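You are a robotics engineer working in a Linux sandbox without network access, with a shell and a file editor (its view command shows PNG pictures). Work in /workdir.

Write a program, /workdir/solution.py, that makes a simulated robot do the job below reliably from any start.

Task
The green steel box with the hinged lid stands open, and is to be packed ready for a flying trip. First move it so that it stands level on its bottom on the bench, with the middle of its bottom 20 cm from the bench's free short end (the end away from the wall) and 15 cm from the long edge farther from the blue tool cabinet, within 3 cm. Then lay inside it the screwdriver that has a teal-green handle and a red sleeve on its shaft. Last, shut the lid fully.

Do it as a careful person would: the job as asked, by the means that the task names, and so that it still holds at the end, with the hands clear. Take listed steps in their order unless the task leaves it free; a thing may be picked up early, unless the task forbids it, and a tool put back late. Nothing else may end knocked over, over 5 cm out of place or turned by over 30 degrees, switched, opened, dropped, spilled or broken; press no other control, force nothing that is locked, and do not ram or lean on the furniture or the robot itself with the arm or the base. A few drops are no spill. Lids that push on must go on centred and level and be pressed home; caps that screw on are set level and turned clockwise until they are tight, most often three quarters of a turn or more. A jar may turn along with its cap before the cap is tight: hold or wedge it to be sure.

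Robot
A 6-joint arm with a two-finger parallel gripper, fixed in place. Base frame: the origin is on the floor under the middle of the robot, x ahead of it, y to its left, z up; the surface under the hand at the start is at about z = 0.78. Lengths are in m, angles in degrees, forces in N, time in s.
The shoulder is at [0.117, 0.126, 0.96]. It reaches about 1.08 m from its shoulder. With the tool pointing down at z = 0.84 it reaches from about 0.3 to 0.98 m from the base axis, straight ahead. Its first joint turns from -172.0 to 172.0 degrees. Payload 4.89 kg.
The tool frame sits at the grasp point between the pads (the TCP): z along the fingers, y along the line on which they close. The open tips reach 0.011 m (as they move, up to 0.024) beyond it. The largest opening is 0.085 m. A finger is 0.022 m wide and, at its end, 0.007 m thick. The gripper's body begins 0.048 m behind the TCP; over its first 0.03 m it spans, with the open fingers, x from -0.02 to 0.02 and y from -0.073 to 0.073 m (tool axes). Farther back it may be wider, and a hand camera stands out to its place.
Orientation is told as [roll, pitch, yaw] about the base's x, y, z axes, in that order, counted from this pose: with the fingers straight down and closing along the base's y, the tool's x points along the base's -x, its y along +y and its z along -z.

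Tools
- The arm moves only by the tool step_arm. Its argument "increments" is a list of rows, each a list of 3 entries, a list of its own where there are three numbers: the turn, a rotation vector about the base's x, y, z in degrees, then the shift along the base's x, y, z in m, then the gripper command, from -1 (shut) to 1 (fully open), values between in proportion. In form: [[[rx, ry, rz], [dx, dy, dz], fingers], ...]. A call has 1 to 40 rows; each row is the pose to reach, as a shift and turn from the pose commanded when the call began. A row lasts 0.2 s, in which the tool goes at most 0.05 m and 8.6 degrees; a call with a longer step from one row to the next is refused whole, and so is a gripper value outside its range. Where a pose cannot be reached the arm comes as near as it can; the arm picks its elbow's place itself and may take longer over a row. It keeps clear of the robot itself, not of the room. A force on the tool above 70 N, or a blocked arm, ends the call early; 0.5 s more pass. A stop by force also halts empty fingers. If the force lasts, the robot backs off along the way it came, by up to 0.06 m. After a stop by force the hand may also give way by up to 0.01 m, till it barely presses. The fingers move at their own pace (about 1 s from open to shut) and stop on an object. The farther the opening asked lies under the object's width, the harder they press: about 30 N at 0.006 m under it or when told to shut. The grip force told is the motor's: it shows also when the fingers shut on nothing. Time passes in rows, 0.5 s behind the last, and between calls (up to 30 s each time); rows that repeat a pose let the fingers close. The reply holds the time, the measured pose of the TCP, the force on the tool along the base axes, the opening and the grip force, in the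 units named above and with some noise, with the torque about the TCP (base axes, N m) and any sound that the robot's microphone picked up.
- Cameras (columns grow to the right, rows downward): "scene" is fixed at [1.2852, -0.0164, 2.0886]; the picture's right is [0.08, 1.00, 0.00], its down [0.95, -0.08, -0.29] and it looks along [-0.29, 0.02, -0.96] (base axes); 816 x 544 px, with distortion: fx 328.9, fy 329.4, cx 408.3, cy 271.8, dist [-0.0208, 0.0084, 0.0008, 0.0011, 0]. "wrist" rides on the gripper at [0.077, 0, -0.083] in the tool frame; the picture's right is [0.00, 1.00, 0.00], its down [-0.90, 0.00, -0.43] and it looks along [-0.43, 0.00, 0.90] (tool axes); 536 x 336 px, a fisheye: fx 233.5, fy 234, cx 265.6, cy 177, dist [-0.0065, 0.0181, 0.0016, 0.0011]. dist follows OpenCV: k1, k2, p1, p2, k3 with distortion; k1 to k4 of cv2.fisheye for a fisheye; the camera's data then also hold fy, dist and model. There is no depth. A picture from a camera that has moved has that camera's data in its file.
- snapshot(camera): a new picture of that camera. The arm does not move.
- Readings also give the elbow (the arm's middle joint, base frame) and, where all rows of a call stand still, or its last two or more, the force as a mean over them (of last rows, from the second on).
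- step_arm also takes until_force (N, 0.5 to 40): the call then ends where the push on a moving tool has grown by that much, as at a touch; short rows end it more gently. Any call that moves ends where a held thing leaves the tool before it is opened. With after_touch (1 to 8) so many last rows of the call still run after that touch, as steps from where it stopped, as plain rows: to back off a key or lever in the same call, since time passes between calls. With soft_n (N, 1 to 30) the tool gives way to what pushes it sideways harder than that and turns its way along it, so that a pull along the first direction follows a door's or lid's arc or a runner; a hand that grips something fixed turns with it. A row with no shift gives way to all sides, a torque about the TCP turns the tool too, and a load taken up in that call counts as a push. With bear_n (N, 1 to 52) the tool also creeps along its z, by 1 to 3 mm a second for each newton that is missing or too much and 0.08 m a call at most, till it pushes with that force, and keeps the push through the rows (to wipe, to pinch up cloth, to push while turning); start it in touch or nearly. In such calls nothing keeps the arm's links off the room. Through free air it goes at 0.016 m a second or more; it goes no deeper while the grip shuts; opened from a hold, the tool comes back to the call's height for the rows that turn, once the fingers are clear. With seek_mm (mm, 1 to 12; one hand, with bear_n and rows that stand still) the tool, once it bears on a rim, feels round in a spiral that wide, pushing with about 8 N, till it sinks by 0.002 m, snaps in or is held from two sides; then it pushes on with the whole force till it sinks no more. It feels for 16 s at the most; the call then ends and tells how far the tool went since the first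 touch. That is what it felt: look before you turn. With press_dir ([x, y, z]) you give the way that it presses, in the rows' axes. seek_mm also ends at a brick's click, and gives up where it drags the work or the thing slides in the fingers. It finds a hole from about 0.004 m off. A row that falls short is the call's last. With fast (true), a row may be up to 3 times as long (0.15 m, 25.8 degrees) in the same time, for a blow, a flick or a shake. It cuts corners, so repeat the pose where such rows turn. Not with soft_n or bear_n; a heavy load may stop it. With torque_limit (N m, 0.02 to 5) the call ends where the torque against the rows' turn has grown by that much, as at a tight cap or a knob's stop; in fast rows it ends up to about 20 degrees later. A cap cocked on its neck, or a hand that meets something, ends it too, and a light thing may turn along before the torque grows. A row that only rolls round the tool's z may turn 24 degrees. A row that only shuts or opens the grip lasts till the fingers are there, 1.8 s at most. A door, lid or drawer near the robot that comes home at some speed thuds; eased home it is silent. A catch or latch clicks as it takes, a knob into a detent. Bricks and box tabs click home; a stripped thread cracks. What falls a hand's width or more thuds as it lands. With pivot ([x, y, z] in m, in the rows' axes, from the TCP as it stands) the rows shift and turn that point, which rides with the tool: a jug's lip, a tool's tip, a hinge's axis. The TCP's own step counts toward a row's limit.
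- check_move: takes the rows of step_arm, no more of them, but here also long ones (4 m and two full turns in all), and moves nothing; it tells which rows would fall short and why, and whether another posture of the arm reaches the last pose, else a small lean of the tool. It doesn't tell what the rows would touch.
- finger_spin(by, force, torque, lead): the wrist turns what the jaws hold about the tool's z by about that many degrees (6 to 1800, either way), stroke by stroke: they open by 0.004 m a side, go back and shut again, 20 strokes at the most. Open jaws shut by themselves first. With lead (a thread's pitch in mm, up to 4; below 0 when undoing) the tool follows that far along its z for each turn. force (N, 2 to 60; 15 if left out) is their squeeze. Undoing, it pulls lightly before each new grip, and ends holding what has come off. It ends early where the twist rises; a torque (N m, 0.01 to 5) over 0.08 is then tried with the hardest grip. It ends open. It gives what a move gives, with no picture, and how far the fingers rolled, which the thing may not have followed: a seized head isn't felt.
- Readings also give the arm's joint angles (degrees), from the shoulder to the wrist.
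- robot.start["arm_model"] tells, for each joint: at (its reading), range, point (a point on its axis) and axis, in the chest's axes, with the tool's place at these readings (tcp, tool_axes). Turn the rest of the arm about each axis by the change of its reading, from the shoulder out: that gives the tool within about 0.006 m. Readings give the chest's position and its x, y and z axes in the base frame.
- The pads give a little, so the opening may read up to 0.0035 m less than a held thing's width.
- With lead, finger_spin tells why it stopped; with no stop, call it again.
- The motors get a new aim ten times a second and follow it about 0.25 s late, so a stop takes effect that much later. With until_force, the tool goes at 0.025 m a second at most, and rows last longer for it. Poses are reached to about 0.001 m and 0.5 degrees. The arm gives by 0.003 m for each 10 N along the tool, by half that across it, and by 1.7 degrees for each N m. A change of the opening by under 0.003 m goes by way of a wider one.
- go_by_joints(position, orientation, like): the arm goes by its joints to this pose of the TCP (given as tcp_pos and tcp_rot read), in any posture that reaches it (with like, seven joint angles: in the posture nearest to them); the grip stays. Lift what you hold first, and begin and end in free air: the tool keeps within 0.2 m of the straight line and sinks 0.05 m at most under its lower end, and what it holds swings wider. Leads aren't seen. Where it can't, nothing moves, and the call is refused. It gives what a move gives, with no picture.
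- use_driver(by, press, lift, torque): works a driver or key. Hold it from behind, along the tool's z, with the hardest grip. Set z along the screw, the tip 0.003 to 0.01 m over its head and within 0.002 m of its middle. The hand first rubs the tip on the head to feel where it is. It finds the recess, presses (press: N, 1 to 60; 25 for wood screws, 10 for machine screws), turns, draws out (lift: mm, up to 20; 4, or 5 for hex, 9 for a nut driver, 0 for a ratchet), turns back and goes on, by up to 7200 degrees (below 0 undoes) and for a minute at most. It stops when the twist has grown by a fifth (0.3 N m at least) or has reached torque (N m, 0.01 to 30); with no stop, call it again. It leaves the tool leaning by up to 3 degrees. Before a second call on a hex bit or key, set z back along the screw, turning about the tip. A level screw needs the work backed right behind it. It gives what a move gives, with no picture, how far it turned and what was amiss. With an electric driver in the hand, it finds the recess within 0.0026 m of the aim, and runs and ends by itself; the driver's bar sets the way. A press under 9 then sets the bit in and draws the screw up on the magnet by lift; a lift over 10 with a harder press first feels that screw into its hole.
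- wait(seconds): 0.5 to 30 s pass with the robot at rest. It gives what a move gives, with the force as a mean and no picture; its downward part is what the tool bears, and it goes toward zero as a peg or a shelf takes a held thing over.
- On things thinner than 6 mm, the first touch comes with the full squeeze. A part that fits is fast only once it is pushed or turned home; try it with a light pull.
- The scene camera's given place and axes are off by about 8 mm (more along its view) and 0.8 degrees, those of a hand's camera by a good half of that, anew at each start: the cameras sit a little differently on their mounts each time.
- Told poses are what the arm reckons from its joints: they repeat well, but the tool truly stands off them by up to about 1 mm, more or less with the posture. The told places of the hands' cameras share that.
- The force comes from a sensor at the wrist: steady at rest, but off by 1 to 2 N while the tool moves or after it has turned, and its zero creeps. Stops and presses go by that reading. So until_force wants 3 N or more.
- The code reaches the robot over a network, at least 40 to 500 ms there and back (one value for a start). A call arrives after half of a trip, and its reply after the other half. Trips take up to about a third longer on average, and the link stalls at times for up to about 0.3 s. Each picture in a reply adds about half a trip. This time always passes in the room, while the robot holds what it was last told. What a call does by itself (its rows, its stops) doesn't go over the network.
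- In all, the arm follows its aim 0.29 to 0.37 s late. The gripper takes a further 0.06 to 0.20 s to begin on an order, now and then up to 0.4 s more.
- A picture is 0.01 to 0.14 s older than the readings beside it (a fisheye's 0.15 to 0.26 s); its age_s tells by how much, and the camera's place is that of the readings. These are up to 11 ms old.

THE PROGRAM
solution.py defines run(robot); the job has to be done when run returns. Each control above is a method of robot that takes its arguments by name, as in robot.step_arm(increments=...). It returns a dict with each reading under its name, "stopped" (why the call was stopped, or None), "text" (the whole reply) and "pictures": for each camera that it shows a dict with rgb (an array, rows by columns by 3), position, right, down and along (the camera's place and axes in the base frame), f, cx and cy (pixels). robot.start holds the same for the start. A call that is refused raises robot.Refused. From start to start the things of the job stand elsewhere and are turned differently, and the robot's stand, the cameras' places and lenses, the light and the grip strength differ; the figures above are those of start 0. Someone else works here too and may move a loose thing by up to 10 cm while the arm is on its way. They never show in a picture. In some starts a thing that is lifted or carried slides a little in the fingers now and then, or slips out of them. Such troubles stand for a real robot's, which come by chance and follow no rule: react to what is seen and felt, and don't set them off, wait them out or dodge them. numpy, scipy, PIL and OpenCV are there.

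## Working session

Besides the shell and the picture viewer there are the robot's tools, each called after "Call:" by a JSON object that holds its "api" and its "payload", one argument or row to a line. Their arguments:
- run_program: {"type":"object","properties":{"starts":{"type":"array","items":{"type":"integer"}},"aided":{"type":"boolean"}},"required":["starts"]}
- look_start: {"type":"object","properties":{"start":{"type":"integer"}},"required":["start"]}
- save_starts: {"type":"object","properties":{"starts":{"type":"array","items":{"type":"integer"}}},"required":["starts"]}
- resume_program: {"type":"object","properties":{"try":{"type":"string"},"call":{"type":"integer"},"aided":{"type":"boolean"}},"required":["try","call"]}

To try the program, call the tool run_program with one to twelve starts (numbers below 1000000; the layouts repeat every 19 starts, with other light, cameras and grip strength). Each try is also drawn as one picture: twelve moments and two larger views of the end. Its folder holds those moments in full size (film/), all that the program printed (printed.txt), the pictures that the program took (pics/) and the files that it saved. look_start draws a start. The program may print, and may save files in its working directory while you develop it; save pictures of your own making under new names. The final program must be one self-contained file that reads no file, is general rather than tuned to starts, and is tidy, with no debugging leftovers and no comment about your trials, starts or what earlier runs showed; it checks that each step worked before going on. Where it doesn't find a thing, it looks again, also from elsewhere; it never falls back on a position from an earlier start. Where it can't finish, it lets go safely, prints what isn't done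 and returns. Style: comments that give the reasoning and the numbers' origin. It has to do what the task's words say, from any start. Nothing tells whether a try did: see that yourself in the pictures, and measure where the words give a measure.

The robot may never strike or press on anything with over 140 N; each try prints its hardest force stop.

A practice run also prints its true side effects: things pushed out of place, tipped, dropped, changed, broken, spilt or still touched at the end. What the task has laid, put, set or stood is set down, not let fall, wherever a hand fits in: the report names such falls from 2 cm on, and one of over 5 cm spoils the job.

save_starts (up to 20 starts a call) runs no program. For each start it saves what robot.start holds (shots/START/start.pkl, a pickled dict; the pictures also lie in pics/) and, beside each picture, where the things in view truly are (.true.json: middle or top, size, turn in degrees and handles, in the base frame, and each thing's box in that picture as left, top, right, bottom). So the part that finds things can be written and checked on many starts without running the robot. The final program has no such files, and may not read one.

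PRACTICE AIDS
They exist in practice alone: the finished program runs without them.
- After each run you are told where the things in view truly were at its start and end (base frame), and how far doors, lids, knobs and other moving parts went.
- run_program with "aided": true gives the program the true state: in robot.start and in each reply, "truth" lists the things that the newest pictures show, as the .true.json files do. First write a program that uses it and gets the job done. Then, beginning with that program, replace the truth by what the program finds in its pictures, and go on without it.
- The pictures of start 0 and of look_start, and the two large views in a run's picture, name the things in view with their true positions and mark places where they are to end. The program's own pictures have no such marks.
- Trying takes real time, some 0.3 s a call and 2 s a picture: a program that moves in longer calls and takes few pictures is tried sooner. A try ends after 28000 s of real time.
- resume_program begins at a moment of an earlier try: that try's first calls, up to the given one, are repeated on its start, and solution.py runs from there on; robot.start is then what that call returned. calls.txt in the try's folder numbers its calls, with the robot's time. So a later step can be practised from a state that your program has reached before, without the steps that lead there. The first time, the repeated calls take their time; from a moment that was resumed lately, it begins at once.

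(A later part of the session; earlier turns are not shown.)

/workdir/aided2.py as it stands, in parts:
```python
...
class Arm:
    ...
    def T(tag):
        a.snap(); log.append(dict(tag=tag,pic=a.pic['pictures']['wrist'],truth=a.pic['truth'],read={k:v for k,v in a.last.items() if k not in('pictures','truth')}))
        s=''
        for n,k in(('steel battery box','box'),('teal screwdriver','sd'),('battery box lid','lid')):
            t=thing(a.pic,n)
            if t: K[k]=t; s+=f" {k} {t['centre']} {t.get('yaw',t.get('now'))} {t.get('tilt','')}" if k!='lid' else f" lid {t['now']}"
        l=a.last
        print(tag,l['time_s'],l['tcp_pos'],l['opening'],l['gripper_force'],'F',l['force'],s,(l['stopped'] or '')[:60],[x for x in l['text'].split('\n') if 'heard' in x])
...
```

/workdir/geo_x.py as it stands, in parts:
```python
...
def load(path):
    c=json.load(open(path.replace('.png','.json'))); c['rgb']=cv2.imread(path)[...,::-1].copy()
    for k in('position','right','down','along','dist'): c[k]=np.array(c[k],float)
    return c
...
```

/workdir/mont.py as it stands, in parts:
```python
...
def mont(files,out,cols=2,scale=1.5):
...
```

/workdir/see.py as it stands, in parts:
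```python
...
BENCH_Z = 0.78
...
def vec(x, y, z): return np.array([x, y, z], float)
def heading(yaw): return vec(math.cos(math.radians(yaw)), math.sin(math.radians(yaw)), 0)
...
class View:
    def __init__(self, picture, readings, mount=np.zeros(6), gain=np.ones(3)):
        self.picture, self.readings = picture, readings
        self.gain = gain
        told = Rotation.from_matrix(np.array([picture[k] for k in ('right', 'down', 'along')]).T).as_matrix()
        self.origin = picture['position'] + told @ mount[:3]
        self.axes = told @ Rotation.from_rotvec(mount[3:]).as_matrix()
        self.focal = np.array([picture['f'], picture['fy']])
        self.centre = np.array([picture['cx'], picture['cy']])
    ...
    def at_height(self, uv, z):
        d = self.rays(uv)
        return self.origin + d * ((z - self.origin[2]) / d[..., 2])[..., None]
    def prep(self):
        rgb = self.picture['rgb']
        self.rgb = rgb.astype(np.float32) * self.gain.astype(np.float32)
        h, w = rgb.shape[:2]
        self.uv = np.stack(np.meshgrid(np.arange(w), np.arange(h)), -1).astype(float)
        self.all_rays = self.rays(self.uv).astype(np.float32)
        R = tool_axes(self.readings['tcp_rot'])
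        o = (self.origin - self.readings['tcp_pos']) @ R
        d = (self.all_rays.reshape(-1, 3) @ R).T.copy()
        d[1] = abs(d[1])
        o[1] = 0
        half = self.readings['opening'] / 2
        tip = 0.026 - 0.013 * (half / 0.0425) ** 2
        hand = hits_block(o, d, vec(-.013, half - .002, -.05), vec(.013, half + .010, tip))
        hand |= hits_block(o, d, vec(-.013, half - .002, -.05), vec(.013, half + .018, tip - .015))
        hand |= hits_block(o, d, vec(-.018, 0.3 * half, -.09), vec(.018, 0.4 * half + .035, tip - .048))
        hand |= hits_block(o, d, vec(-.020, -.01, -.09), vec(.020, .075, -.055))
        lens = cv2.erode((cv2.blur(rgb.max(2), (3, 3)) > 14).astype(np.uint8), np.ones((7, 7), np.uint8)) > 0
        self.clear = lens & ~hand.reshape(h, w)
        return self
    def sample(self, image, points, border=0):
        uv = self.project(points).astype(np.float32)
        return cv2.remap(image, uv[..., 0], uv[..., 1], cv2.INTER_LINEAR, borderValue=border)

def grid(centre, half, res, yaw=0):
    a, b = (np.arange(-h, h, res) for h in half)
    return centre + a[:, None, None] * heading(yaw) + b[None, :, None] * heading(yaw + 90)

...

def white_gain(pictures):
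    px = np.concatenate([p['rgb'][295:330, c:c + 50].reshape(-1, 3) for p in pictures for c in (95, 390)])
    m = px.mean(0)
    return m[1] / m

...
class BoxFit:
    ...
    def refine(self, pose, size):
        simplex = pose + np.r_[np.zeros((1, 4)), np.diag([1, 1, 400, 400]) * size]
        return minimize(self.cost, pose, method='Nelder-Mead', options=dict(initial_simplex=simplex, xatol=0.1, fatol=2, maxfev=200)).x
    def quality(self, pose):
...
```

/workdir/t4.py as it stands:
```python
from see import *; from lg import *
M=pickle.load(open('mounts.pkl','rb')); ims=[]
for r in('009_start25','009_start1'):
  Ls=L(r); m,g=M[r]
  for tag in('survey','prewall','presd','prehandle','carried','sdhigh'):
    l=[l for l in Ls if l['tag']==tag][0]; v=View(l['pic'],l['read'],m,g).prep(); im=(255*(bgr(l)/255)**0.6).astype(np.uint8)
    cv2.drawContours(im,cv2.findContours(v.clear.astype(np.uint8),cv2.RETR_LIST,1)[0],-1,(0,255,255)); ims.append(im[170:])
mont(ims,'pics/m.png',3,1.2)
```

View /workdir/pics/m.png

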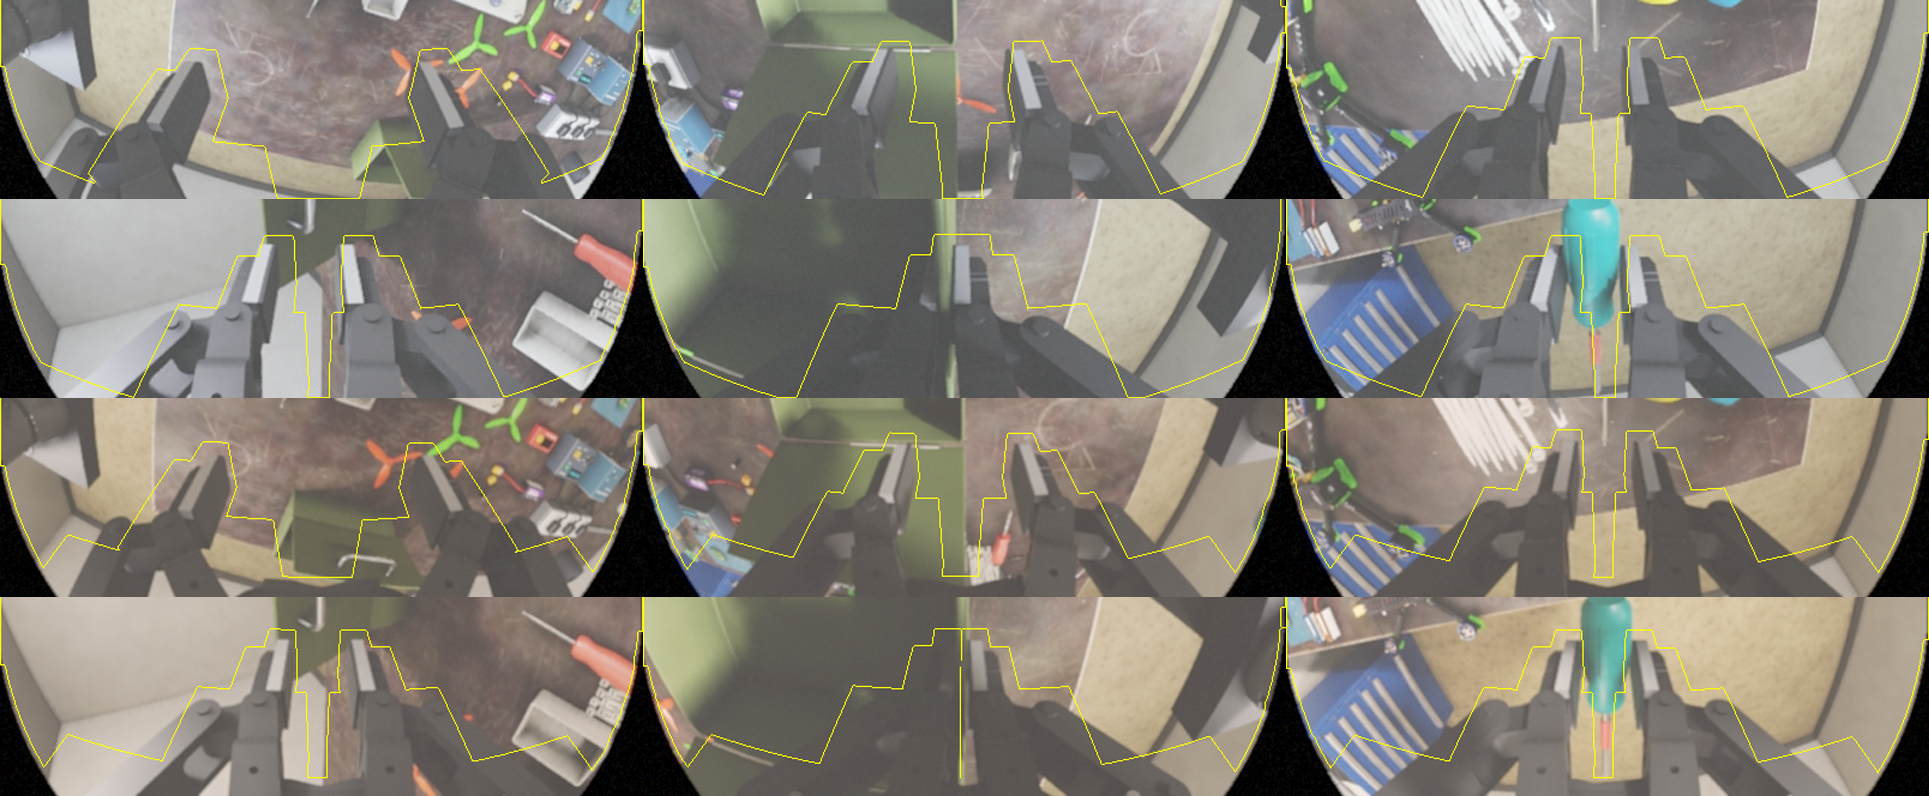

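```bash
cd /workdir && python3 - <<'E'
s=open('see.py').read()
a=s.index("        d = (self.all_rays.reshape(-1, 3) @ R)"); b=s.index("        lens =")
s=s[:a]+"""        d = self.all_rays @ R
        half = self.readings['opening'] / 2
        tip = 0.026 - 0.013 * (half / 0.0425) ** 2
        hand = np.zeros((h, w), bool)
        for x in (-0.012, 0.002, 0.016):
            at = o + d * ((x - o[0]) / np.minimum(d[..., :1], -1e-6))
            side, back = abs(at[..., 1]), tip - at[..., 2]
            hand |= (back > 0) & (side > half - 0.002 - 0.4 * np.maximum(back - 0.04, 0)) & (side < half + 0.006 + 0.6 * back)
        self.hand = hand
"""+s[b:]
s=s.replace("~hand.reshape(h, w)","~hand")
s+='''

def white2(views):
    px = np.concatenate([v.picture['rgb'][cv2.erode(v.hand.astype(np.uint8), np.ones((25, 25), np.uint8)) > 0] for v in views]).astype(float)
    px = px[(px[:, 1] > 25) & (px[:, 1] < 110)]
    ratio = px / px[:, 1:2]
    mid = np.median(ratio, 0)
    m = px[abs(ratio - mid).max(1) < 0.1].mean(0)
    return m[1] / m

def floor_map(views, G):
    total, seen = np.zeros(G.shape[:2], np.float32), np.zeros(G.shape[:2], np.float32)
    for v in views:
        r, g, b = np.moveaxis(v.rgb, -1, 0)
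        tan = np.clip(((g - b) / (g + 1) - 0.14) / 0.06, -1, 1) * (r > g) 
        tan[(r <= g) | (g < 60)] = 0
        ok = v.clear.astype(np.float32)
        total += v.sample(tan * ok, G); seen += v.sample(ok, G)
    return total / np.maximum(seen, 1)
'''
open('see.py','w').write(s)
E
cat > t5.py <<'E'
from see import *; from lg import *
M=pickle.load(open('mounts.pkl','rb')); ims=[]
for r in M:
  Ls=L(r); m,g=M[r]; V=[View(l['pic'],l['read'],m,g).prep() for l in Ls[:3]]; print(g.round(3),white2(V).round(3))
  G=grid(vec(.65,.2,BENCH_Z),(.5,.65),.002); f=floor_map(V,G); ims.append(cv2.cvtColor((f*120+128).astype(np.uint8),cv2.COLOR_GRAY2BGR))
mont(ims,'pics/m2.png',3,0.9)
E
python3 t4.py; python3 t5.py
```

```text
[0.991 1.    1.006] [0.988 1.    1.007]
[0.922 1.    1.057] [0.915 1.    1.068]
[1.021 1.    1.006] [1.012 1.    1.015]
[1.021 1.    0.987] [1.018 1.    0.996]
[0.979 1.    1.021] [0.976 1.    1.025]
[1.01  1.    0.984] [1.01  1.    0.983]
```

View /workdir/pics/m.png

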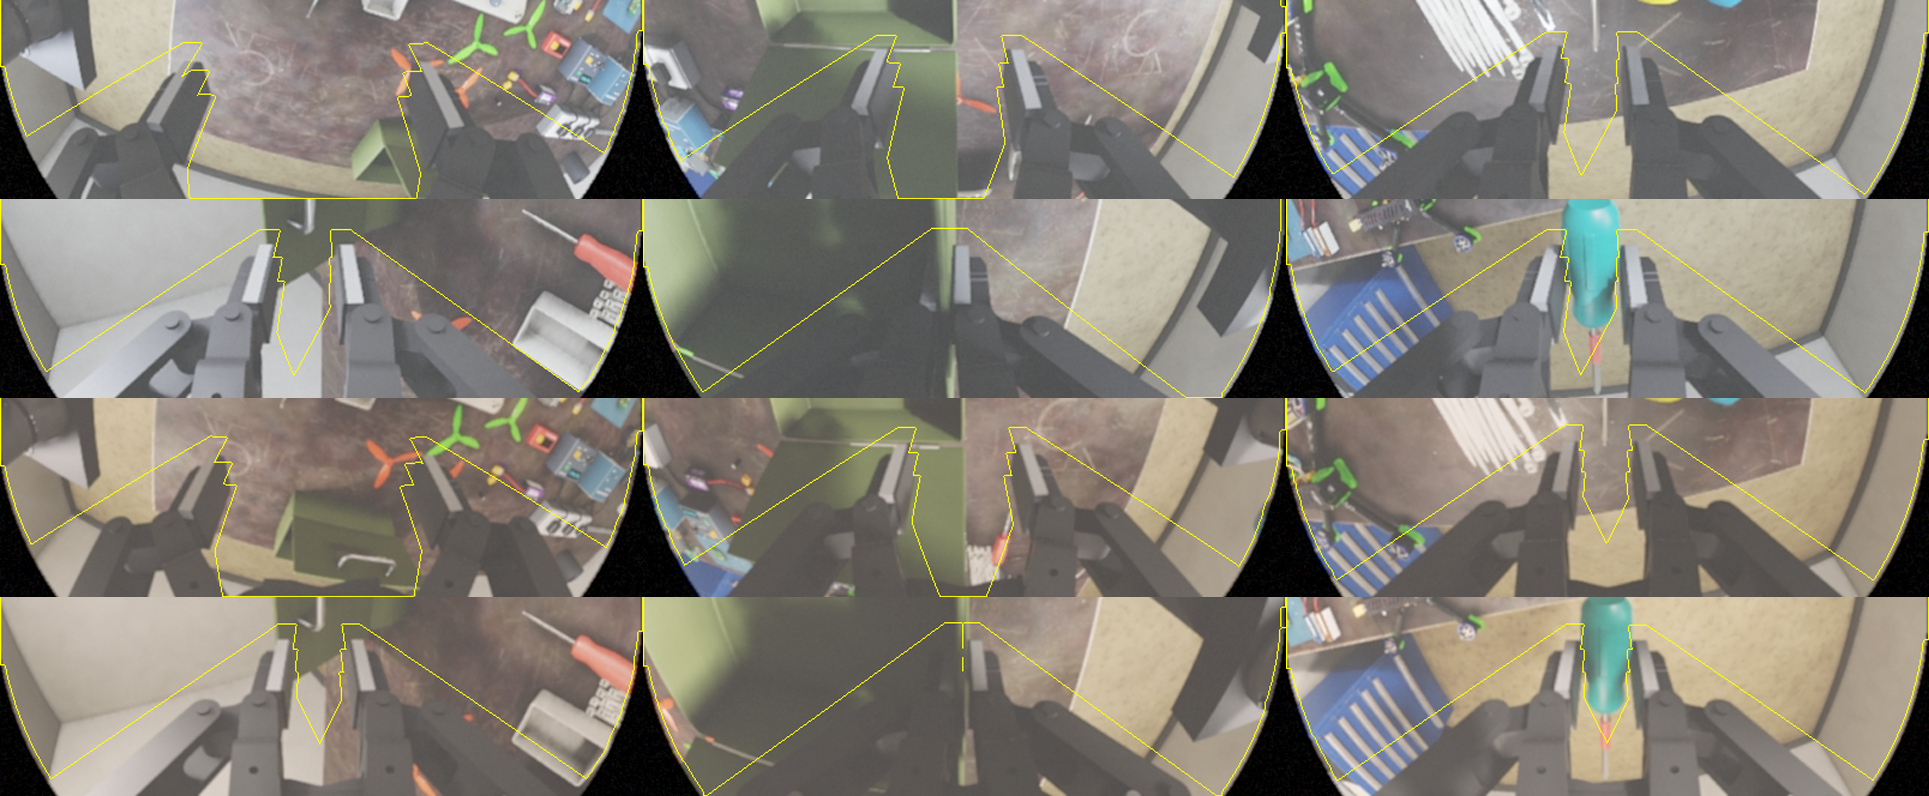

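View /workdir/pics/m2.png

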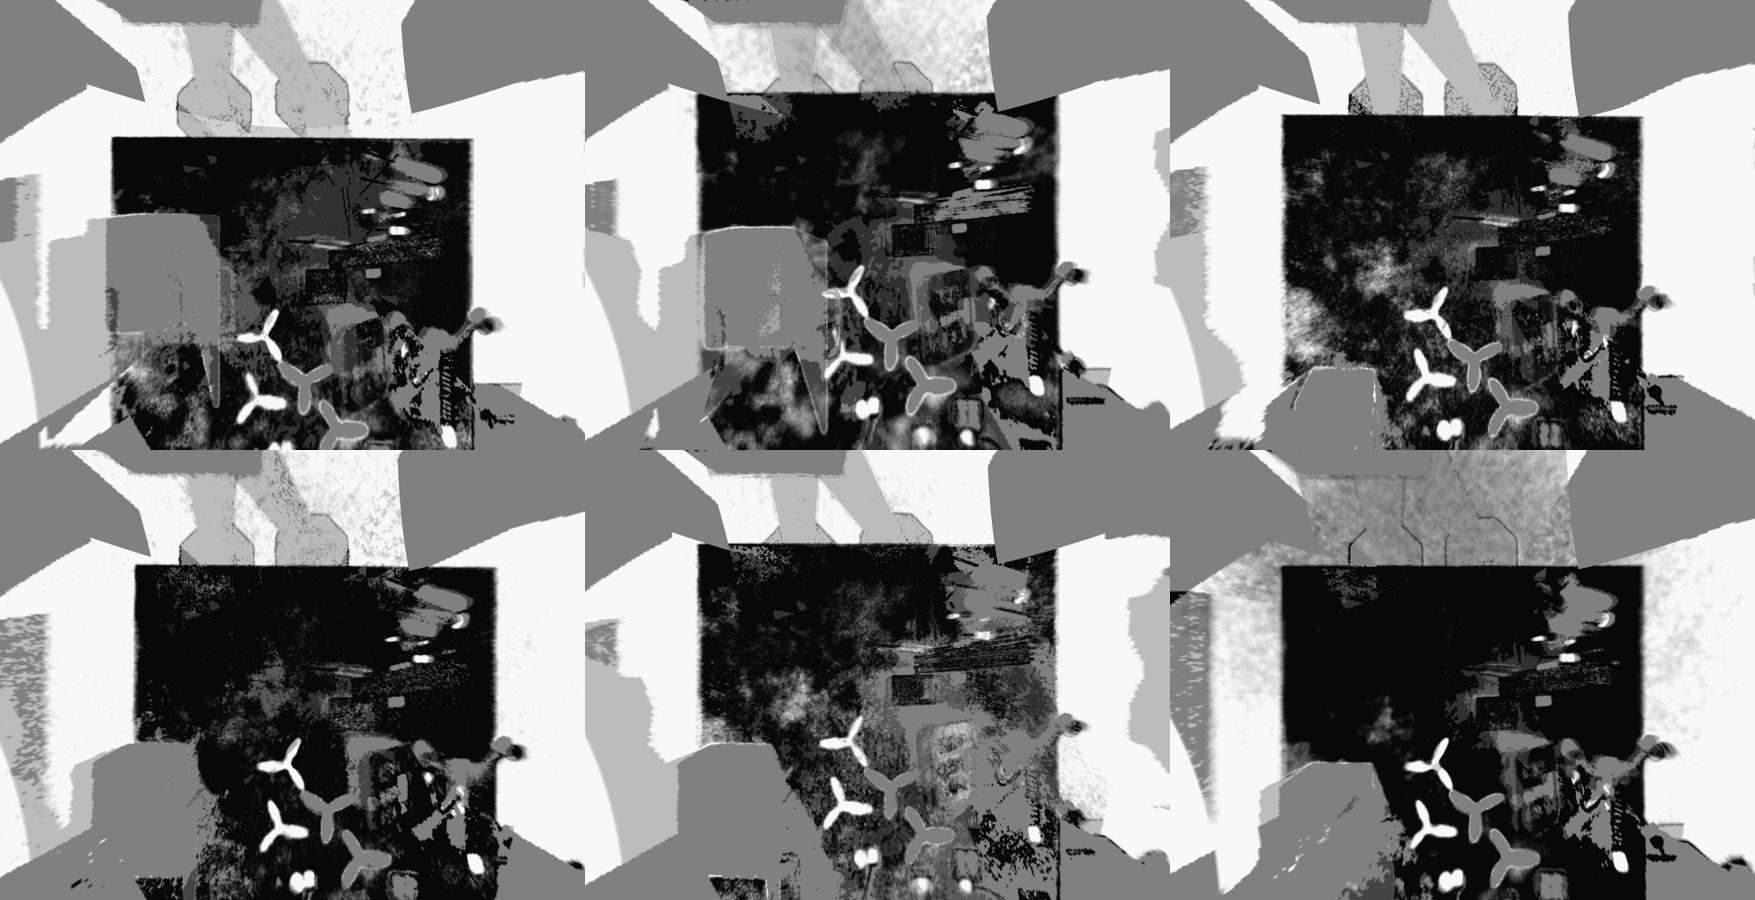

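```bash
cd /workdir && cat >> see.py <<'E'

def find_bench(views, centre):
    res = 0.002
    G = grid(centre, (0.5, 0.7), res)
    slope, seen = np.zeros(G.shape), np.zeros(G.shape[:2])
    for v in views:
        r, g, b = np.moveaxis(v.rgb, -1, 0)
        usable = (v.clear & (r > g - 2)).astype(np.uint8)
        ok = cv2.erode(v.sample(usable, G), np.ones((7, 7), np.uint8))
        tan = cv2.GaussianBlur(v.sample(np.clip(g - b, 10, 25), G), (0, 0), 1.5)
        slope[..., :2] += np.stack(np.gradient(tan / 15), -1) * ok[..., None]
        seen += ok
    slope /= np.maximum(seen, 1)[..., None]
    keep = abs(slope).max(-1) > 0.01
    P, slope = G[keep], slope[keep]
    def strongest(direction):
        at = P @ direction
        bins = np.round((at - at.min()) / res).astype(int)
        votes = np.convolve(np.bincount(bins, -slope @ direction), [.5, 1, 1, 1, 1, 1, .5], 'same') * res
        return votes.max(), at.min() + res * votes.argmax()
    fits = [(yaw, [strongest(heading(yaw + turn)) for turn in (0, 90, -90)]) for yaw in np.arange(-25, 25.1, 0.5)]
    return max(fits, key=lambda f: sum(length for length, _ in f[1]))

def blue_sides(views, yaw, right, left):
    out = np.zeros(2)
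    for v in views:
        r, g, b = np.moveaxis(v.rgb, -1, 0)
        blue = (b - r > 0.35 * b) & (b - g > 0.25 * b) & (b > 50) & (v.all_rays[..., 2] < -0.1)
        across = v.at_height(v.uv[blue], BENCH_Z) @ heading(yaw + 90)
        out += (across < right).sum(), (across > left).sum()
    return out
E
cat > t6.py <<'E'
from see import *; from lg import *
import time
M=pickle.load(open('mounts.pkl','rb')); ims=[];im2=[]
for r in M:
  Ls=L(r); m,g=M[r]; V=[View(l['pic'],l['read'],m,g).prep() for l in Ls[:3]]; t=time.time()
  y,E=find_bench(V,vec(.65,.2,BENCH_Z)); T=th(Ls[1],'teal screwdriver')['centre']
  print(r,y,np.round(E,3).tolist(),round(T[0]-.142,3),round(T[1]-.662,3),blue_sides(V,y,E[1][1],-E[2][1]),round(time.time()-t,1))
  l=[l for l in Ls if l['tag']=='sdtop'][0]; v=View(l['pic'],l['read'],m,g).prep(); G=grid(vec(T[0],T[1],BENCH_Z+.005)+.04*heading(77),(.15,.09),.001,77)
  o=v.sample(v.rgb,G); ims.append(np.clip(o[...,::-1],0,255).astype(np.uint8))
  s=cv2.GaussianBlur(o,(0,0),1.2); gr=np.hypot(*np.gradient(s,axis=(0,1))).max(-1); 
  im2.append(cv2.cvtColor(np.clip(gr*20,0,255).astype(np.uint8),cv2.COLOR_GRAY2BGR))
mont(ims+im2,'pics/m.png',6,1.75)
E
python3 t6.py
```

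```text
009_start0 -0.5 [[0.588, 0.454], [0.238, -0.196], [0.372, -0.602]] 0.46 -0.2 [   0. 3091.] 0.3
009_start1 0.0 [[0.424, 0.356], [0.385, -0.2], [0.389, -0.6]] 0.36 -0.2 [   0. 4010.] 0.3
009_start3 -0.5 [[0.511, 0.406], [0.452, -0.195], [0.391, -0.602]] 0.41 -0.2 [   0. 3031.] 0.3
009_start23 -0.5 [[0.538, 0.406], [0.324, -0.145], [0.4, -0.655]] 0.41 -0.15 [   0. 2480.] 0.3
009_start24 0.0 [[0.404, 0.36], [0.362, -0.198], [0.357, -0.598]] 0.36 -0.2 [   0. 3956.] 0.3
009_start25 0.0 [[0.512, 0.408], [0.381, -0.2], [0.398, -0.6]] 0.41 -0.2 [   0. 3745.] 0.3
```

View /workdir/pics/m.png

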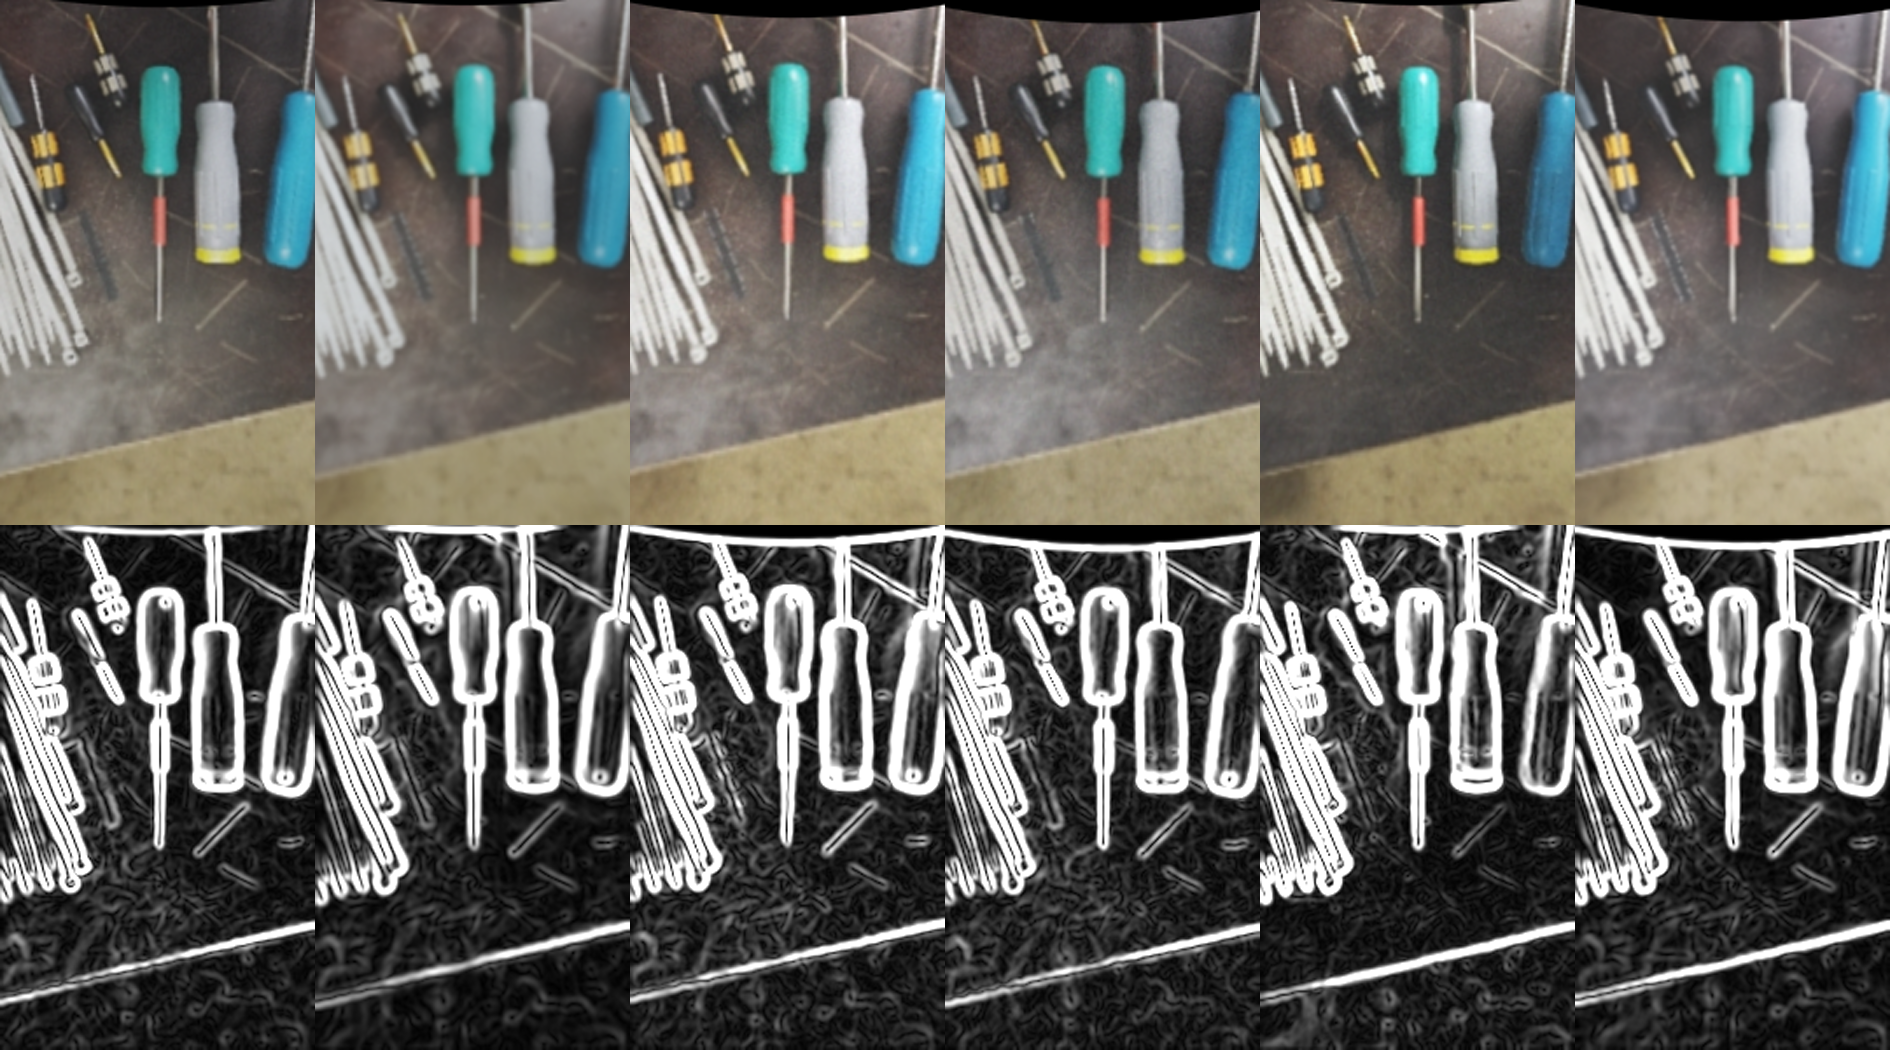

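```bash
cd /workdir && cat > main.py <<'E'
"""Pack the green steel box: set it at its place, lay the teal screwdriver in it, shut the lid.

Everything is found with the wrist camera. After a survey of the bench the program looks at the
box from above, does the first step that is still open, and looks again. So every step is checked
before the next begins, and whatever has been moved or has slipped meanwhile is put right.

Lengths are in m, angles in degrees, forces in N; places are in the robot's base frame.
"""
import math
from collections import namedtuple

import cv2
import numpy as np
from scipy.optimize import least_squares, minimize
from scipy.spatial.transform import Rotation

# ---- The task ----
BENCH_Z = 0.78
FROM_END, FROM_EDGE = 0.20, 0.15
# The task allows 3 cm and sight is good to about 7 mm. The box is set down to the tighter figure,
# so that the small shifts from packing it stay within the wider one.
PLACING_LIMIT, PLACED_LIMIT = 0.012, 0.020

# ---- The box, as measured. Its x runs along the hinge, its y towards the hinge. ----
BOX_HALF = np.array([0.105, 0.070])
BOX_HEIGHT = 0.075
SHEET = 0.003                                # thickness of walls and bottom
RIM_Z = BENCH_Z + BOX_HEIGHT
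HINGE = np.array([0.0, 0.0715, 0.076])       # from the middle of the bottom
LID_SIZE = np.array([0.105, 0.1415, 0.004])  # half length, width from the hinge, thickness
LID_BAR = np.array([0.0, 0.117, 0.030])      # the bar of its handle, in the lid's axes
LID_OPEN = 105.0                             # the lid rests against its stop here

# ---- The screwdriver, as measured. Places count from its middle towards the tip. ----
AXIS_Z = BENCH_Z + 0.011                     # it lies on a handle 22 mm thick
HANDLE_AT, HANDLE_SIZE = -0.039, (0.062, 0.026)
SLEEVE_AT = 0.015
HANDLE_GRIP = -0.036                         # about its centre of mass
SHAFT_GRIPS = (0.058, 0.050, 0.042)          # a 22 mm finger fits between sleeve and tip

# ---- The hand ----
WIDE = 0.085
TIP_REACH = 0.0245                           # nearly shut, the tips reach this far past the TCP
LOW_Z = BENCH_Z + TIP_REACH + 0.002          # tips 2 mm over the bench
TRAVEL_Z = 1.07                              # tips 5 cm over the top of the open lid
PINCH_REACH = 0.93                           # the arm reaches 0.98 with the tool straight down
TOUCH = 5.0                                  # well over the 1 to 2 N that the sensor errs in motion
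DOWN = (0, 0, 0)

# Places to look from. The first three see the same stretch of bench with the hand turned
# differently, which calibrating needs; the others cover the rest of the arm's reach.
LOOKOUTS = (((0.60, 0.30, 1.10), (0, 0, -70)), ((0.66, 0.22, 1.15), (0, 0, 0)),
            ((0.62, 0.12, 1.12), (0, 0, 90)), ((0.80, -0.05, 1.15), (0, -15, 0)),
            ((0.50, -0.10, 1.15), (0, 0, -30)), ((0.52, 0.45, 1.08), (0, 0, 40)),
            ((0.74, 0.42, 1.10), (0, -10, 20)))

Box = namedtuple('Box', 'x y yaw lid')
Driver = namedtuple('Driver', 'middle yaw')  # yaw: the way that its tip points


class Retry(Exception):
    """A step did not go as planned: free the hand, look again and go on from there."""


class GiveUp(Exception):
    """The job can't be finished."""


# ---------------------------------------------------------------- geometry

def vec(x, y, z):
    return np.array([x, y, z], float)


def at_z(point, z):
    return vec(point[0], point[1], z)


def apart(a, b):
    """Distance on the level."""
    return math.hypot(a[0] - b[0], a[1] - b[1])


def heading(yaw):
    return vec(math.cos(math.radians(yaw)), math.sin(math.radians(yaw)), 0)


def bearing(direction):
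    return math.degrees(math.atan2(direction[1], direction[0]))


def wrap(angle, period=360):
    return (angle + period / 2) % period - period / 2


def turned(axes, angles):
    return Rotation.from_euler(axes, angles, degrees=True).as_matrix()


def tool_axes(angles):
    return turned('xyz', angles) @ np.diag([-1.0, 1.0, -1.0])


def lid_axes(angle):
    """In the box's axes: along the hinge, from the hinge to the free edge, out of the lid's top."""
    c, s = math.cos(math.radians(angle)), math.sin(math.radians(angle))
    return np.array([[1, 0, 0], [0, -c, s], [0, s, c]]).T


def grid(middle, half, cell, yaw=0):
    """Points on a level rectangle; rows advance along yaw, columns to the left of it."""
    ahead, left = (cell * np.arange(-round(h / cell), round(h / cell) + 1) for h in half)
    return middle + ahead[:, None, None] * heading(yaw) + left[None, :, None] * heading(yaw + 90)


def hits_block(origin, rays, low, high):
    """Which of the rays (3 by n) pass through the block between the corners low and high."""
    with np.errstate(divide='ignore', invalid='ignore'):
        a = np.float32(low - origin)[:, None] / rays
        b = np.float32(high - origin)[:, None] / rays
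    return np.maximum(a, b).min(0) > np.maximum(np.minimum(a, b).max(0), 0)


def morph(mask, operation, size):
    disc = cv2.getStructuringElement(cv2.MORPH_ELLIPSE, (size, size))
    return cv2.morphologyEx(mask.astype(np.uint8), operation, disc) > 0


def patches(mask, least, most=math.inf):
    """The connected parts of a mask that have that many cells, the largest first."""
    count, labels, stats, _ = cv2.connectedComponentsWithStats(mask.astype(np.uint8))
    sizes = stats[:, cv2.CC_STAT_AREA]
    return [labels == i for i in np.argsort(-sizes) if i and least <= sizes[i] <= most]


# ---------------------------------------------------------------- the wrist camera

class Camera:
    """The fisheye that took a picture. mount corrects its told place (m) and turn (rad)."""

    def __init__(self, picture, mount):
        told = np.array([picture[axis] for axis in ('right', 'down', 'along')]).T
        told = Rotation.from_matrix(told)
        self.origin = picture['position'] + told.apply(mount[:3])
        self.axes = (told * Rotation.from_rotvec(mount[3:])).as_matrix()
        self.focal = np.array([picture['f'], picture['fy']])
        self.centre = np.array([picture['cx'], picture['cy']])
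        self.dist = picture['dist']

    def bend(self, angle):
        return angle * (1 + sum(k * angle ** (2 * i + 2) for i, k in enumerate(self.dist)))

    def project(self, points):
        local = (points - self.origin) @ self.axes
        radius = np.maximum(np.hypot(local[..., 0], local[..., 1]), 1e-9)
        scale = self.bend(np.arctan2(radius, local[..., 2])) / radius
        return self.centre + self.focal * local[..., :2] * scale[..., None]

    def rays_through(self, pixels):
        offset = (pixels - self.centre) / self.focal
        radius = np.maximum(np.linalg.norm(offset, axis=-1, keepdims=True), 1e-9)
        table = np.linspace(0, 1.5, 300)
        angle = np.interp(radius, self.bend(table), table)
        return np.concatenate([offset * np.sin(angle) / radius, np.cos(angle)], -1) @ self.axes.T

    def meet_level(self, rays, z):
        return self.origin + rays * (z - self.origin[2]) / rays[..., 2:]


class View(Camera):
    """A picture with true colours, each pixel's ray, and which pixels show the room."""

    def __init__(self, picture, readings, mount, gain):
        super().__init__(picture, mount)
        self.picture, self.readings = picture, readings
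        self.rgb = np.float32(picture['rgb'] * gain)
        rows, columns = self.rgb.shape[:2]
        pixels = np.stack(np.meshgrid(np.arange(columns), np.arange(rows)), -1)
        self.rays = np.float32(self.rays_through(pixels))
        self.hand = self.hand_outline()
        # Outside the lens's circle the picture is black; the deepest shadow still reads about 30.
        lens = morph(cv2.blur(picture['rgb'].max(2), (3, 3)) > 14, cv2.MORPH_ERODE, 7)
        self.clear = lens & ~self.hand

    def hand_outline(self):
        """Each finger with its links is a wedge that widens back from the tip."""
        axes = tool_axes(self.readings['tcp_rot'])
        origin, rays = (self.origin - self.readings['tcp_pos']) @ axes, self.rays @ axes
        half = self.readings['opening'] / 2
        tip = 0.026 - 0.013 * (2 * half / WIDE) ** 2   # the tips swing back as they open
        hand = np.zeros(rays.shape[:2], bool)
        for x in (-0.012, 0.002, 0.016):               # cuts through the fingers' width
            cut = origin + rays * (x - origin[0]) / np.minimum(rays[..., :1], -1e-6)
            side, back = abs(cut[..., 1]), tip - cut[..., 2]
            inner = half - 0.002 - 0.4 * np.maximum(back - 0.04, 0)
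            hand |= (back > 0) & (side > inner) & (side < half + 0.006 + 0.6 * back)
        return hand

    def channels(self, blur):
        return np.moveaxis(cv2.GaussianBlur(self.rgb, (0, 0), blur), -1, 0)

    def sample(self, image, points):
        """An image of this view's size, read off at a grid of points: a map seen from above."""
        pixels = np.float32(self.project(points))
        return cv2.remap(np.float32(image), pixels[..., 0], pixels[..., 1], cv2.INTER_LINEAR)


def white_gain(views):
    """Factors for red, green and blue that undo the colour cast. The hand is a neutral grey."""
    pixels = np.concatenate([v.picture['rgb'][morph(v.hand, cv2.MORPH_ERODE, 25)] for v in views])
    pixels = pixels[(pixels[:, 1] > 20) & (pixels[:, 1] < 110)].astype(float)
    tints = pixels / pixels[:, 1:2]
    grey = pixels[abs(tints - np.median(tints, 0)).max(1) < 0.1].mean(0)
    return grey[1] / grey


def shared_features(views, middle):
    """For each two views, the pixels at which both show the same spot of the bench."""
    cell = 0.0012                                      # about a pixel's size on the bench
    points = grid(middle, (0.36, 0.48), cell)
    sift = cv2.SIFT_create(contrastThreshold=0.008)    # low enough for the bench's scratches
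    found = []
    for index, view in enumerate(views):
        grey = np.uint8(np.clip(view.sample(view.rgb.mean(2), points), 0, 255))
        seen = morph(view.sample(view.clear, points) > 0.5, cv2.MORPH_ERODE, 15)
        keys = list({key.pt: key for key in sift.detect(grey, np.uint8(seen))}.values())
        for key in keys:
            key.angle = 0                              # all the maps lie the same way up
        if len(keys) > 1:
            keys, looks = sift.compute(grey, keys)
            spots = points[0, 0] + cell * np.array([(k.pt[1], k.pt[0], 0) for k in keys])
            found.append((index, spots, view.project(spots), looks))
    pairs = []
    for n, (i, spots_i, pixels_i, looks_i) in enumerate(found):
        for j, spots_j, pixels_j, looks_j in found[:n]:
            near = np.uint8(np.linalg.norm(spots_i[:, None] - spots_j, axis=-1) < 0.035)
            good = [m[0] for m in cv2.BFMatcher().knnMatch(looks_i, looks_j, 2, mask=near)
                    if len(m) == 2 and m[0].distance < 0.7 * m[1].distance]
            if len(good) >= 20:
                pairs.append((i, j, pixels_i[[m.queryIdx for m in good]],
                              pixels_j[[m.trainIdx for m in good]]))
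    return pairs


def calibrate(views, middle):
    """How the camera truly sits on its mount: so that all views agree about the bench's marks."""
    pairs = shared_features(views, middle)
    if len(pairs) < 2:
        return None

    def misfit(mount, noise):
        cameras = [Camera(view.picture, mount) for view in views]
        errors = [mount[:3] / 0.005, mount[3:] / 0.008]    # how far off the mount usually is
        for i, j, pixels_i, pixels_j in pairs:
            rays_i, rays_j = cameras[i].rays_through(pixels_i), cameras[j].rays_through(pixels_j)
            gap = cameras[i].meet_level(rays_i, BENCH_Z) - cameras[j].meet_level(rays_j, BENCH_Z)
            # A mark on top of a thing is displaced only along the parallax. Taken apart like
            # this, the robust loss drops that half of it and keeps the other.
            parallax = rays_i / rays_i[:, 2:] - rays_j / rays_j[:, 2:]
            parallax /= np.linalg.norm(parallax, axis=1, keepdims=True)
            errors += [(gap * parallax).sum(1) / noise, np.cross(gap, parallax)[:, 2] / noise]
        return np.concatenate(errors)

    mount = np.zeros(6)
    for noise in (0.003, 0.0007):
        mount = least_squares(misfit, mount, args=(noise,), loss='cauchy', x_scale=0.005).x
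    return mount


# ---------------------------------------------------------------- finding the bench

class Bench:
    """The bench's free end and long edges, as distances along its own directions."""

    def __init__(self, yaw, end, right, left):
        self.yaw, self.end, self.right, self.left = yaw, end, right, left
        self.along, self.across = heading(yaw), heading(yaw + 90)

    def depth(self, points):
        """How far inside the nearest edge the points lie."""
        side = points @ self.across
        return np.minimum.reduce([points @ self.along - self.end, side - self.right, self.left - side])


def find_bench(views, middle):
    """The three straight lines where the tan floor gives way to the dark top.

    An end with floor beyond it is the free one.
    """
    cell = 0.002
    points = grid(middle, (0.5, 0.7), cell)
    slope, looks = np.zeros(points.shape), np.zeros(points.shape[:2])
    for view in views:
        r, g, b = view.channels(0.5)
        # Green exceeds blue by 25 and more on the floor and by about 10 on the bench. The box,
        # known by more green than red, is left out.
        floor = cv2.GaussianBlur(view.sample(np.clip((g - b - 10) / 15, 0, 1), points), (0, 0), 1.5)
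        seen = morph(view.sample(view.clear & (r > g - 2), points) > 0.5, cv2.MORPH_ERODE, 7)
        slope[..., :2] += np.stack(np.gradient(floor), -1) * seen[..., None]
        looks += seen
    slope /= np.maximum(looks, 1)[..., None]
    sloping = abs(slope).max(-1) > 0.01
    points, slope = points[sloping], slope[sloping]

    def best_edge(inward):
        """The length and place of the longest edge square to that direction."""
        places = points @ inward
        bins = np.round((places - places.min()) / cell).astype(int)
        votes = np.convolve(np.bincount(bins, -slope @ inward), [.5, 1, 1, 1, 1, 1, .5], 'same')
        return cell * votes.max(), places.min() + cell * votes.argmax()

    yaws = np.arange(-30, 30.1, 0.5)
    edges = np.array([[best_edge(heading(yaw + turn)) for turn in (0, 90, -90)] for yaw in yaws])
    best = edges[..., 0].sum(1).argmax()
    lengths, (end, right, left) = edges[best].T
    # Nothing on the bench has a straight tan border 12 cm long.
    return Bench(yaws[best], end, right, -left) if lengths.min() > 0.12 and -left - right > 0.4 else None


def find_goal(views, bench):
    """Where the box belongs. The cabinet is the one large deep blue thing beside the bench."""
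    on_right = on_left = 0
    for view in views:
        r, g, b = view.channels(0.5)
        blue = (b - r > 0.35 * b) & (b - g > 0.25 * b) & (b > 50) & (view.rays[..., 2] < -0.1)
        side = view.meet_level(view.rays[blue], BENCH_Z) @ bench.across
        on_right += (side < bench.right).sum()
        on_left += (side > bench.left).sum()
    if max(on_right, on_left) < 100 + 3 * min(on_right, on_left):
        return None
    side = bench.right + FROM_EDGE if on_left > on_right else bench.left - FROM_EDGE
    return (bench.end + FROM_END) * bench.along + side * bench.across


# ---------------------------------------------------------------- finding the box

def box_colour(view):
    """Per pixel 1 for the box's olive green, -1 for other colours, 0 where one can't tell.

    Deep shadow has no colour and so counts for neither side.
    """
    r, g, b = view.channels(0.8)
    olive = np.clip(np.minimum(g - r, g - b - 0.13 * (g - 45)) / 5, -1, 1)
    olive[(g > 1.45 * r) | ~view.clear] = 0    # vivid greens are things that may hide the box
    return olive


def box_patch(view):
    """The largest olive patch, less thin things like propellers; None if there is none."""
    found = patches(morph(box_colour(view) > 0.5, cv2.MORPH_OPEN, 7), 300)
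    return found[0] if found else None


def spot_box(views):
    """About where the box stands, by the view that shows the most of it."""
    seen = [(view, patch) for view in views if (patch := box_patch(view)) is not None]
    if not seen:
        return None
    view, patch = max(seen, key=lambda pair: pair[1].sum())
    ray = view.rays[patch].mean(0)
    return view.meet_level(ray, RIM_Z) if ray[2] < -0.3 else None


def box_outline(origin, rays, box):
    """Which of the rays (3 by n) meet the box or its lid."""
    axes, lid = turned('z', box[2]), lid_axes(box[3])
    origin, rays = (origin - at_z(box, BENCH_Z)) @ axes, np.float32(axes.T) @ rays
    return (hits_block(origin, rays, vec(*-BOX_HALF, 0), vec(*BOX_HALF, BOX_HEIGHT))
            | hits_block((origin - HINGE) @ lid, np.float32(lid.T) @ rays,
                         vec(-LID_SIZE[0], 0, 0), LID_SIZE))


def fit_box(views, guesses):
    """The pose whose outline takes in the most olive and the least else; None if it fits ill."""
    colours = [box_colour(view) for view in views]

    def improve(starts, stride, size):
        some = np.s_[::stride, ::stride]
        data = [(view.origin, view.rays[some][view.clear[some]].T.copy(),
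                 cv2.blur(colour, (stride | 1, stride | 1))[some][view.clear[some]])
                for view, colour in zip(views, colours)]
        # 2.5 mm of shift and a degree of turn move the outline about equally far.
        simplex = size * np.vstack([np.zeros(4), np.diag([1, 1, 400, 400])])
        fits = [minimize(lambda box: -sum(c @ box_outline(o, d, box) for o, d, c in data), start,
                         method='Nelder-Mead',
                         options=dict(initial_simplex=simplex + start, xatol=0.1, fatol=2, maxfev=250))
                for start in starts]
        return min(fits, key=lambda fit: fit.fun).x

    box = improve(guesses, 6, 0.02)
    box = improve([improve([box], 3, 0.006)], 2, 0.002)
    for view, colour in zip(views, colours):
        inside = box_outline(view.origin, view.rays.reshape(-1, 3).T, box).reshape(colour.shape)
        inside &= view.clear
        patch = box_patch(view)
        # The handle and a screwdriver inside make up a few hundredths of other colours.
        if inside.sum() < 2000 or (colour[inside] < -0.8).mean() > 0.08:
            return None
        if patch is not None and (patch & ~inside).sum() > 0.05 * inside.sum():
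            return None
    return Box(box[0], box[1], wrap(box[2]), max(box[3], 0.0))


def find_box(view, last):
    """The box in a view from above, tried first where it was last seen."""
    box = fit_box([view], [last]) if last else None
    spot = spot_box([view])
    if box is None and spot is not None:
        box = fit_box([view], [Box(*(spot - 0.03 * heading(yaw + 90))[:2], yaw, lid)
                               for yaw in range(0, 360, 45) for lid in (LID_OPEN, 5)])
    if box and last and box.lid < 20:
        # Shut, its outline doesn't show which side the hinge is on.
        box = box._replace(yaw=last.yaw + wrap(box.yaw - last.yaw, 180))
    return box


# ---------------------------------------------------------------- finding the screwdriver

def driver_colours(view):
    """Teal pixels (green and blue about level, which rules out the blue tools) and red ones."""
    r, g, b = view.channels(0.6)
    teal = (g - r > np.maximum(0.22 * g, 12)) & (b - r > 0.55 * (g - r)) & (b - r < 1.12 * (g - r))
    red = (r - g > np.maximum(0.27 * r, 16)) & (g - b < 0.35 * (r - g))
    return teal & view.clear, red & view.clear


def find_driver(view, near, reach):
    """A teal handle with a red sleeve in line with it, lying within reach of a place."""
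    cell = max(0.0006, reach / 450)
    points = grid(at_z(near, AXIS_Z), (reach, reach), cell)
    teal, red = (morph(view.sample(mask, points) > 0.5, cv2.MORPH_CLOSE, 3)
                 for mask in driver_colours(view))
    # From above the handle covers 14 cm2 and the sleeve 2; either may be partly hidden.
    sleeves = [points[patch] for patch in patches(red, 0.4e-4 / cell**2, 4.5e-4 / cell**2)]
    for patch in patches(teal, 3e-4 / cell**2, 26e-4 / cell**2):
        handle = points[patch]
        for sleeve in sleeves:
            between = sleeve.mean(0) - handle.mean(0)
            yaw = bearing(between)
            across = heading(yaw + 90)
            if (0.6 < np.linalg.norm(between) / (SLEEVE_AT - HANDLE_AT) < 1.25
                    and (handle @ across).std() < 0.009 and (sleeve @ across).std() < 0.004):
                return Driver(sleeve.mean(0) - SLEEVE_AT * heading(yaw), yaw)
    return None


def driver_in_box(view, box):
    """Whether teal shows over the box's bottom, as much as a fifth of the handle."""
    cell = 0.001
    points = grid(at_z(box, AXIS_Z + SHEET), BOX_HALF - SHEET, cell, box.yaw)
    return view.sample(driver_colours(view)[0], points).sum() * cell**2 > 3e-4


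class Surroundings:
    """A map in mm of what lies round the screwdriver, and where fingers have room.

    Places in it are (ahead, left) from the screwdriver's middle; overlaps are in mm2.
    """
    HALF = (0.24, 0.19)

    def __init__(self, view, driver, bench, felt):
        self.driver, self.bench = driver, bench
        points = grid(at_z(driver.middle, BENCH_Z + 0.005), self.HALF, 0.001, driver.yaw)
        ahead, left = (abs((points - driver.middle) @ heading(driver.yaw + turn) - shift)
                       for turn, shift in ((0, HANDLE_AT), (90, 0)))
        # Things have sharp outlines. Glare and shadows are soft, and opening the picture
        # takes out the thin bright scratches.
        top = cv2.morphologyEx(view.sample(view.rgb, points), cv2.MORPH_OPEN, np.ones((3, 3)))
        slope = np.hypot(*np.gradient(cv2.GaussianBlur(top, (0, 0), 1.2), axis=(0, 1))).max(-1)
        seen = morph(view.sample(view.clear, points) > 0.5, cv2.MORPH_ERODE, 9)
        on_bench = bench.depth(points) > 0.012
        itself = ((ahead < 0.037) & (left < 0.016)) | ((ahead < 0.115) & (left < 0.008))
        things = morph((slope > 7) & seen & on_bench & ~itself, cv2.MORPH_CLOSE, 17)
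        things = morph(things, cv2.MORPH_ERODE, 3)
        for spot in felt:
            things |= np.linalg.norm((points - spot)[..., :2], axis=-1) < 0.010
        self.things = np.float32(things & ~itself) + 0.3 * (on_bench & ~seen)
        self.sums = cv2.integral(self.things)

    def under(self, ahead, left, size):
        """The overlap of things with a rectangle of that length and width."""
        rows, columns = (np.clip(np.round(1000 * (half + middle + np.array([-0.5, 0.5]) * extent)),
                                 0, 2000 * half).astype(int)
                         for half, middle, extent in zip(self.HALF, (ahead, left), size))
        return np.diff(np.diff(self.sums[np.ix_(rows, columns)], axis=0), axis=1).item()

    def beside_handle(self, ahead=0.0, left=0.0):
        """Open fingers at the handle take up 12 to 34 mm on each side of its axis."""
        return sum(self.under(HANDLE_GRIP + ahead, left + side, (0.030, 0.022))
                   for side in (-0.023, 0.023))

    def shaft_grip(self):
        """Where fingers, opened just enough for the shaft, have the most room."""
        return min(SHAFT_GRIPS, key=lambda grip: self.under(grip, 0, (0.026, 0.050)))

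    def best_slide(self):
        """The shift, by the shaft, that frees the handle best, and how much is then in the way."""
        grip, options = self.shaft_grip(), []
        for ahead in np.arange(-0.12, 0.131, 0.01):
            for left in np.arange(-0.08, 0.081, 0.005):
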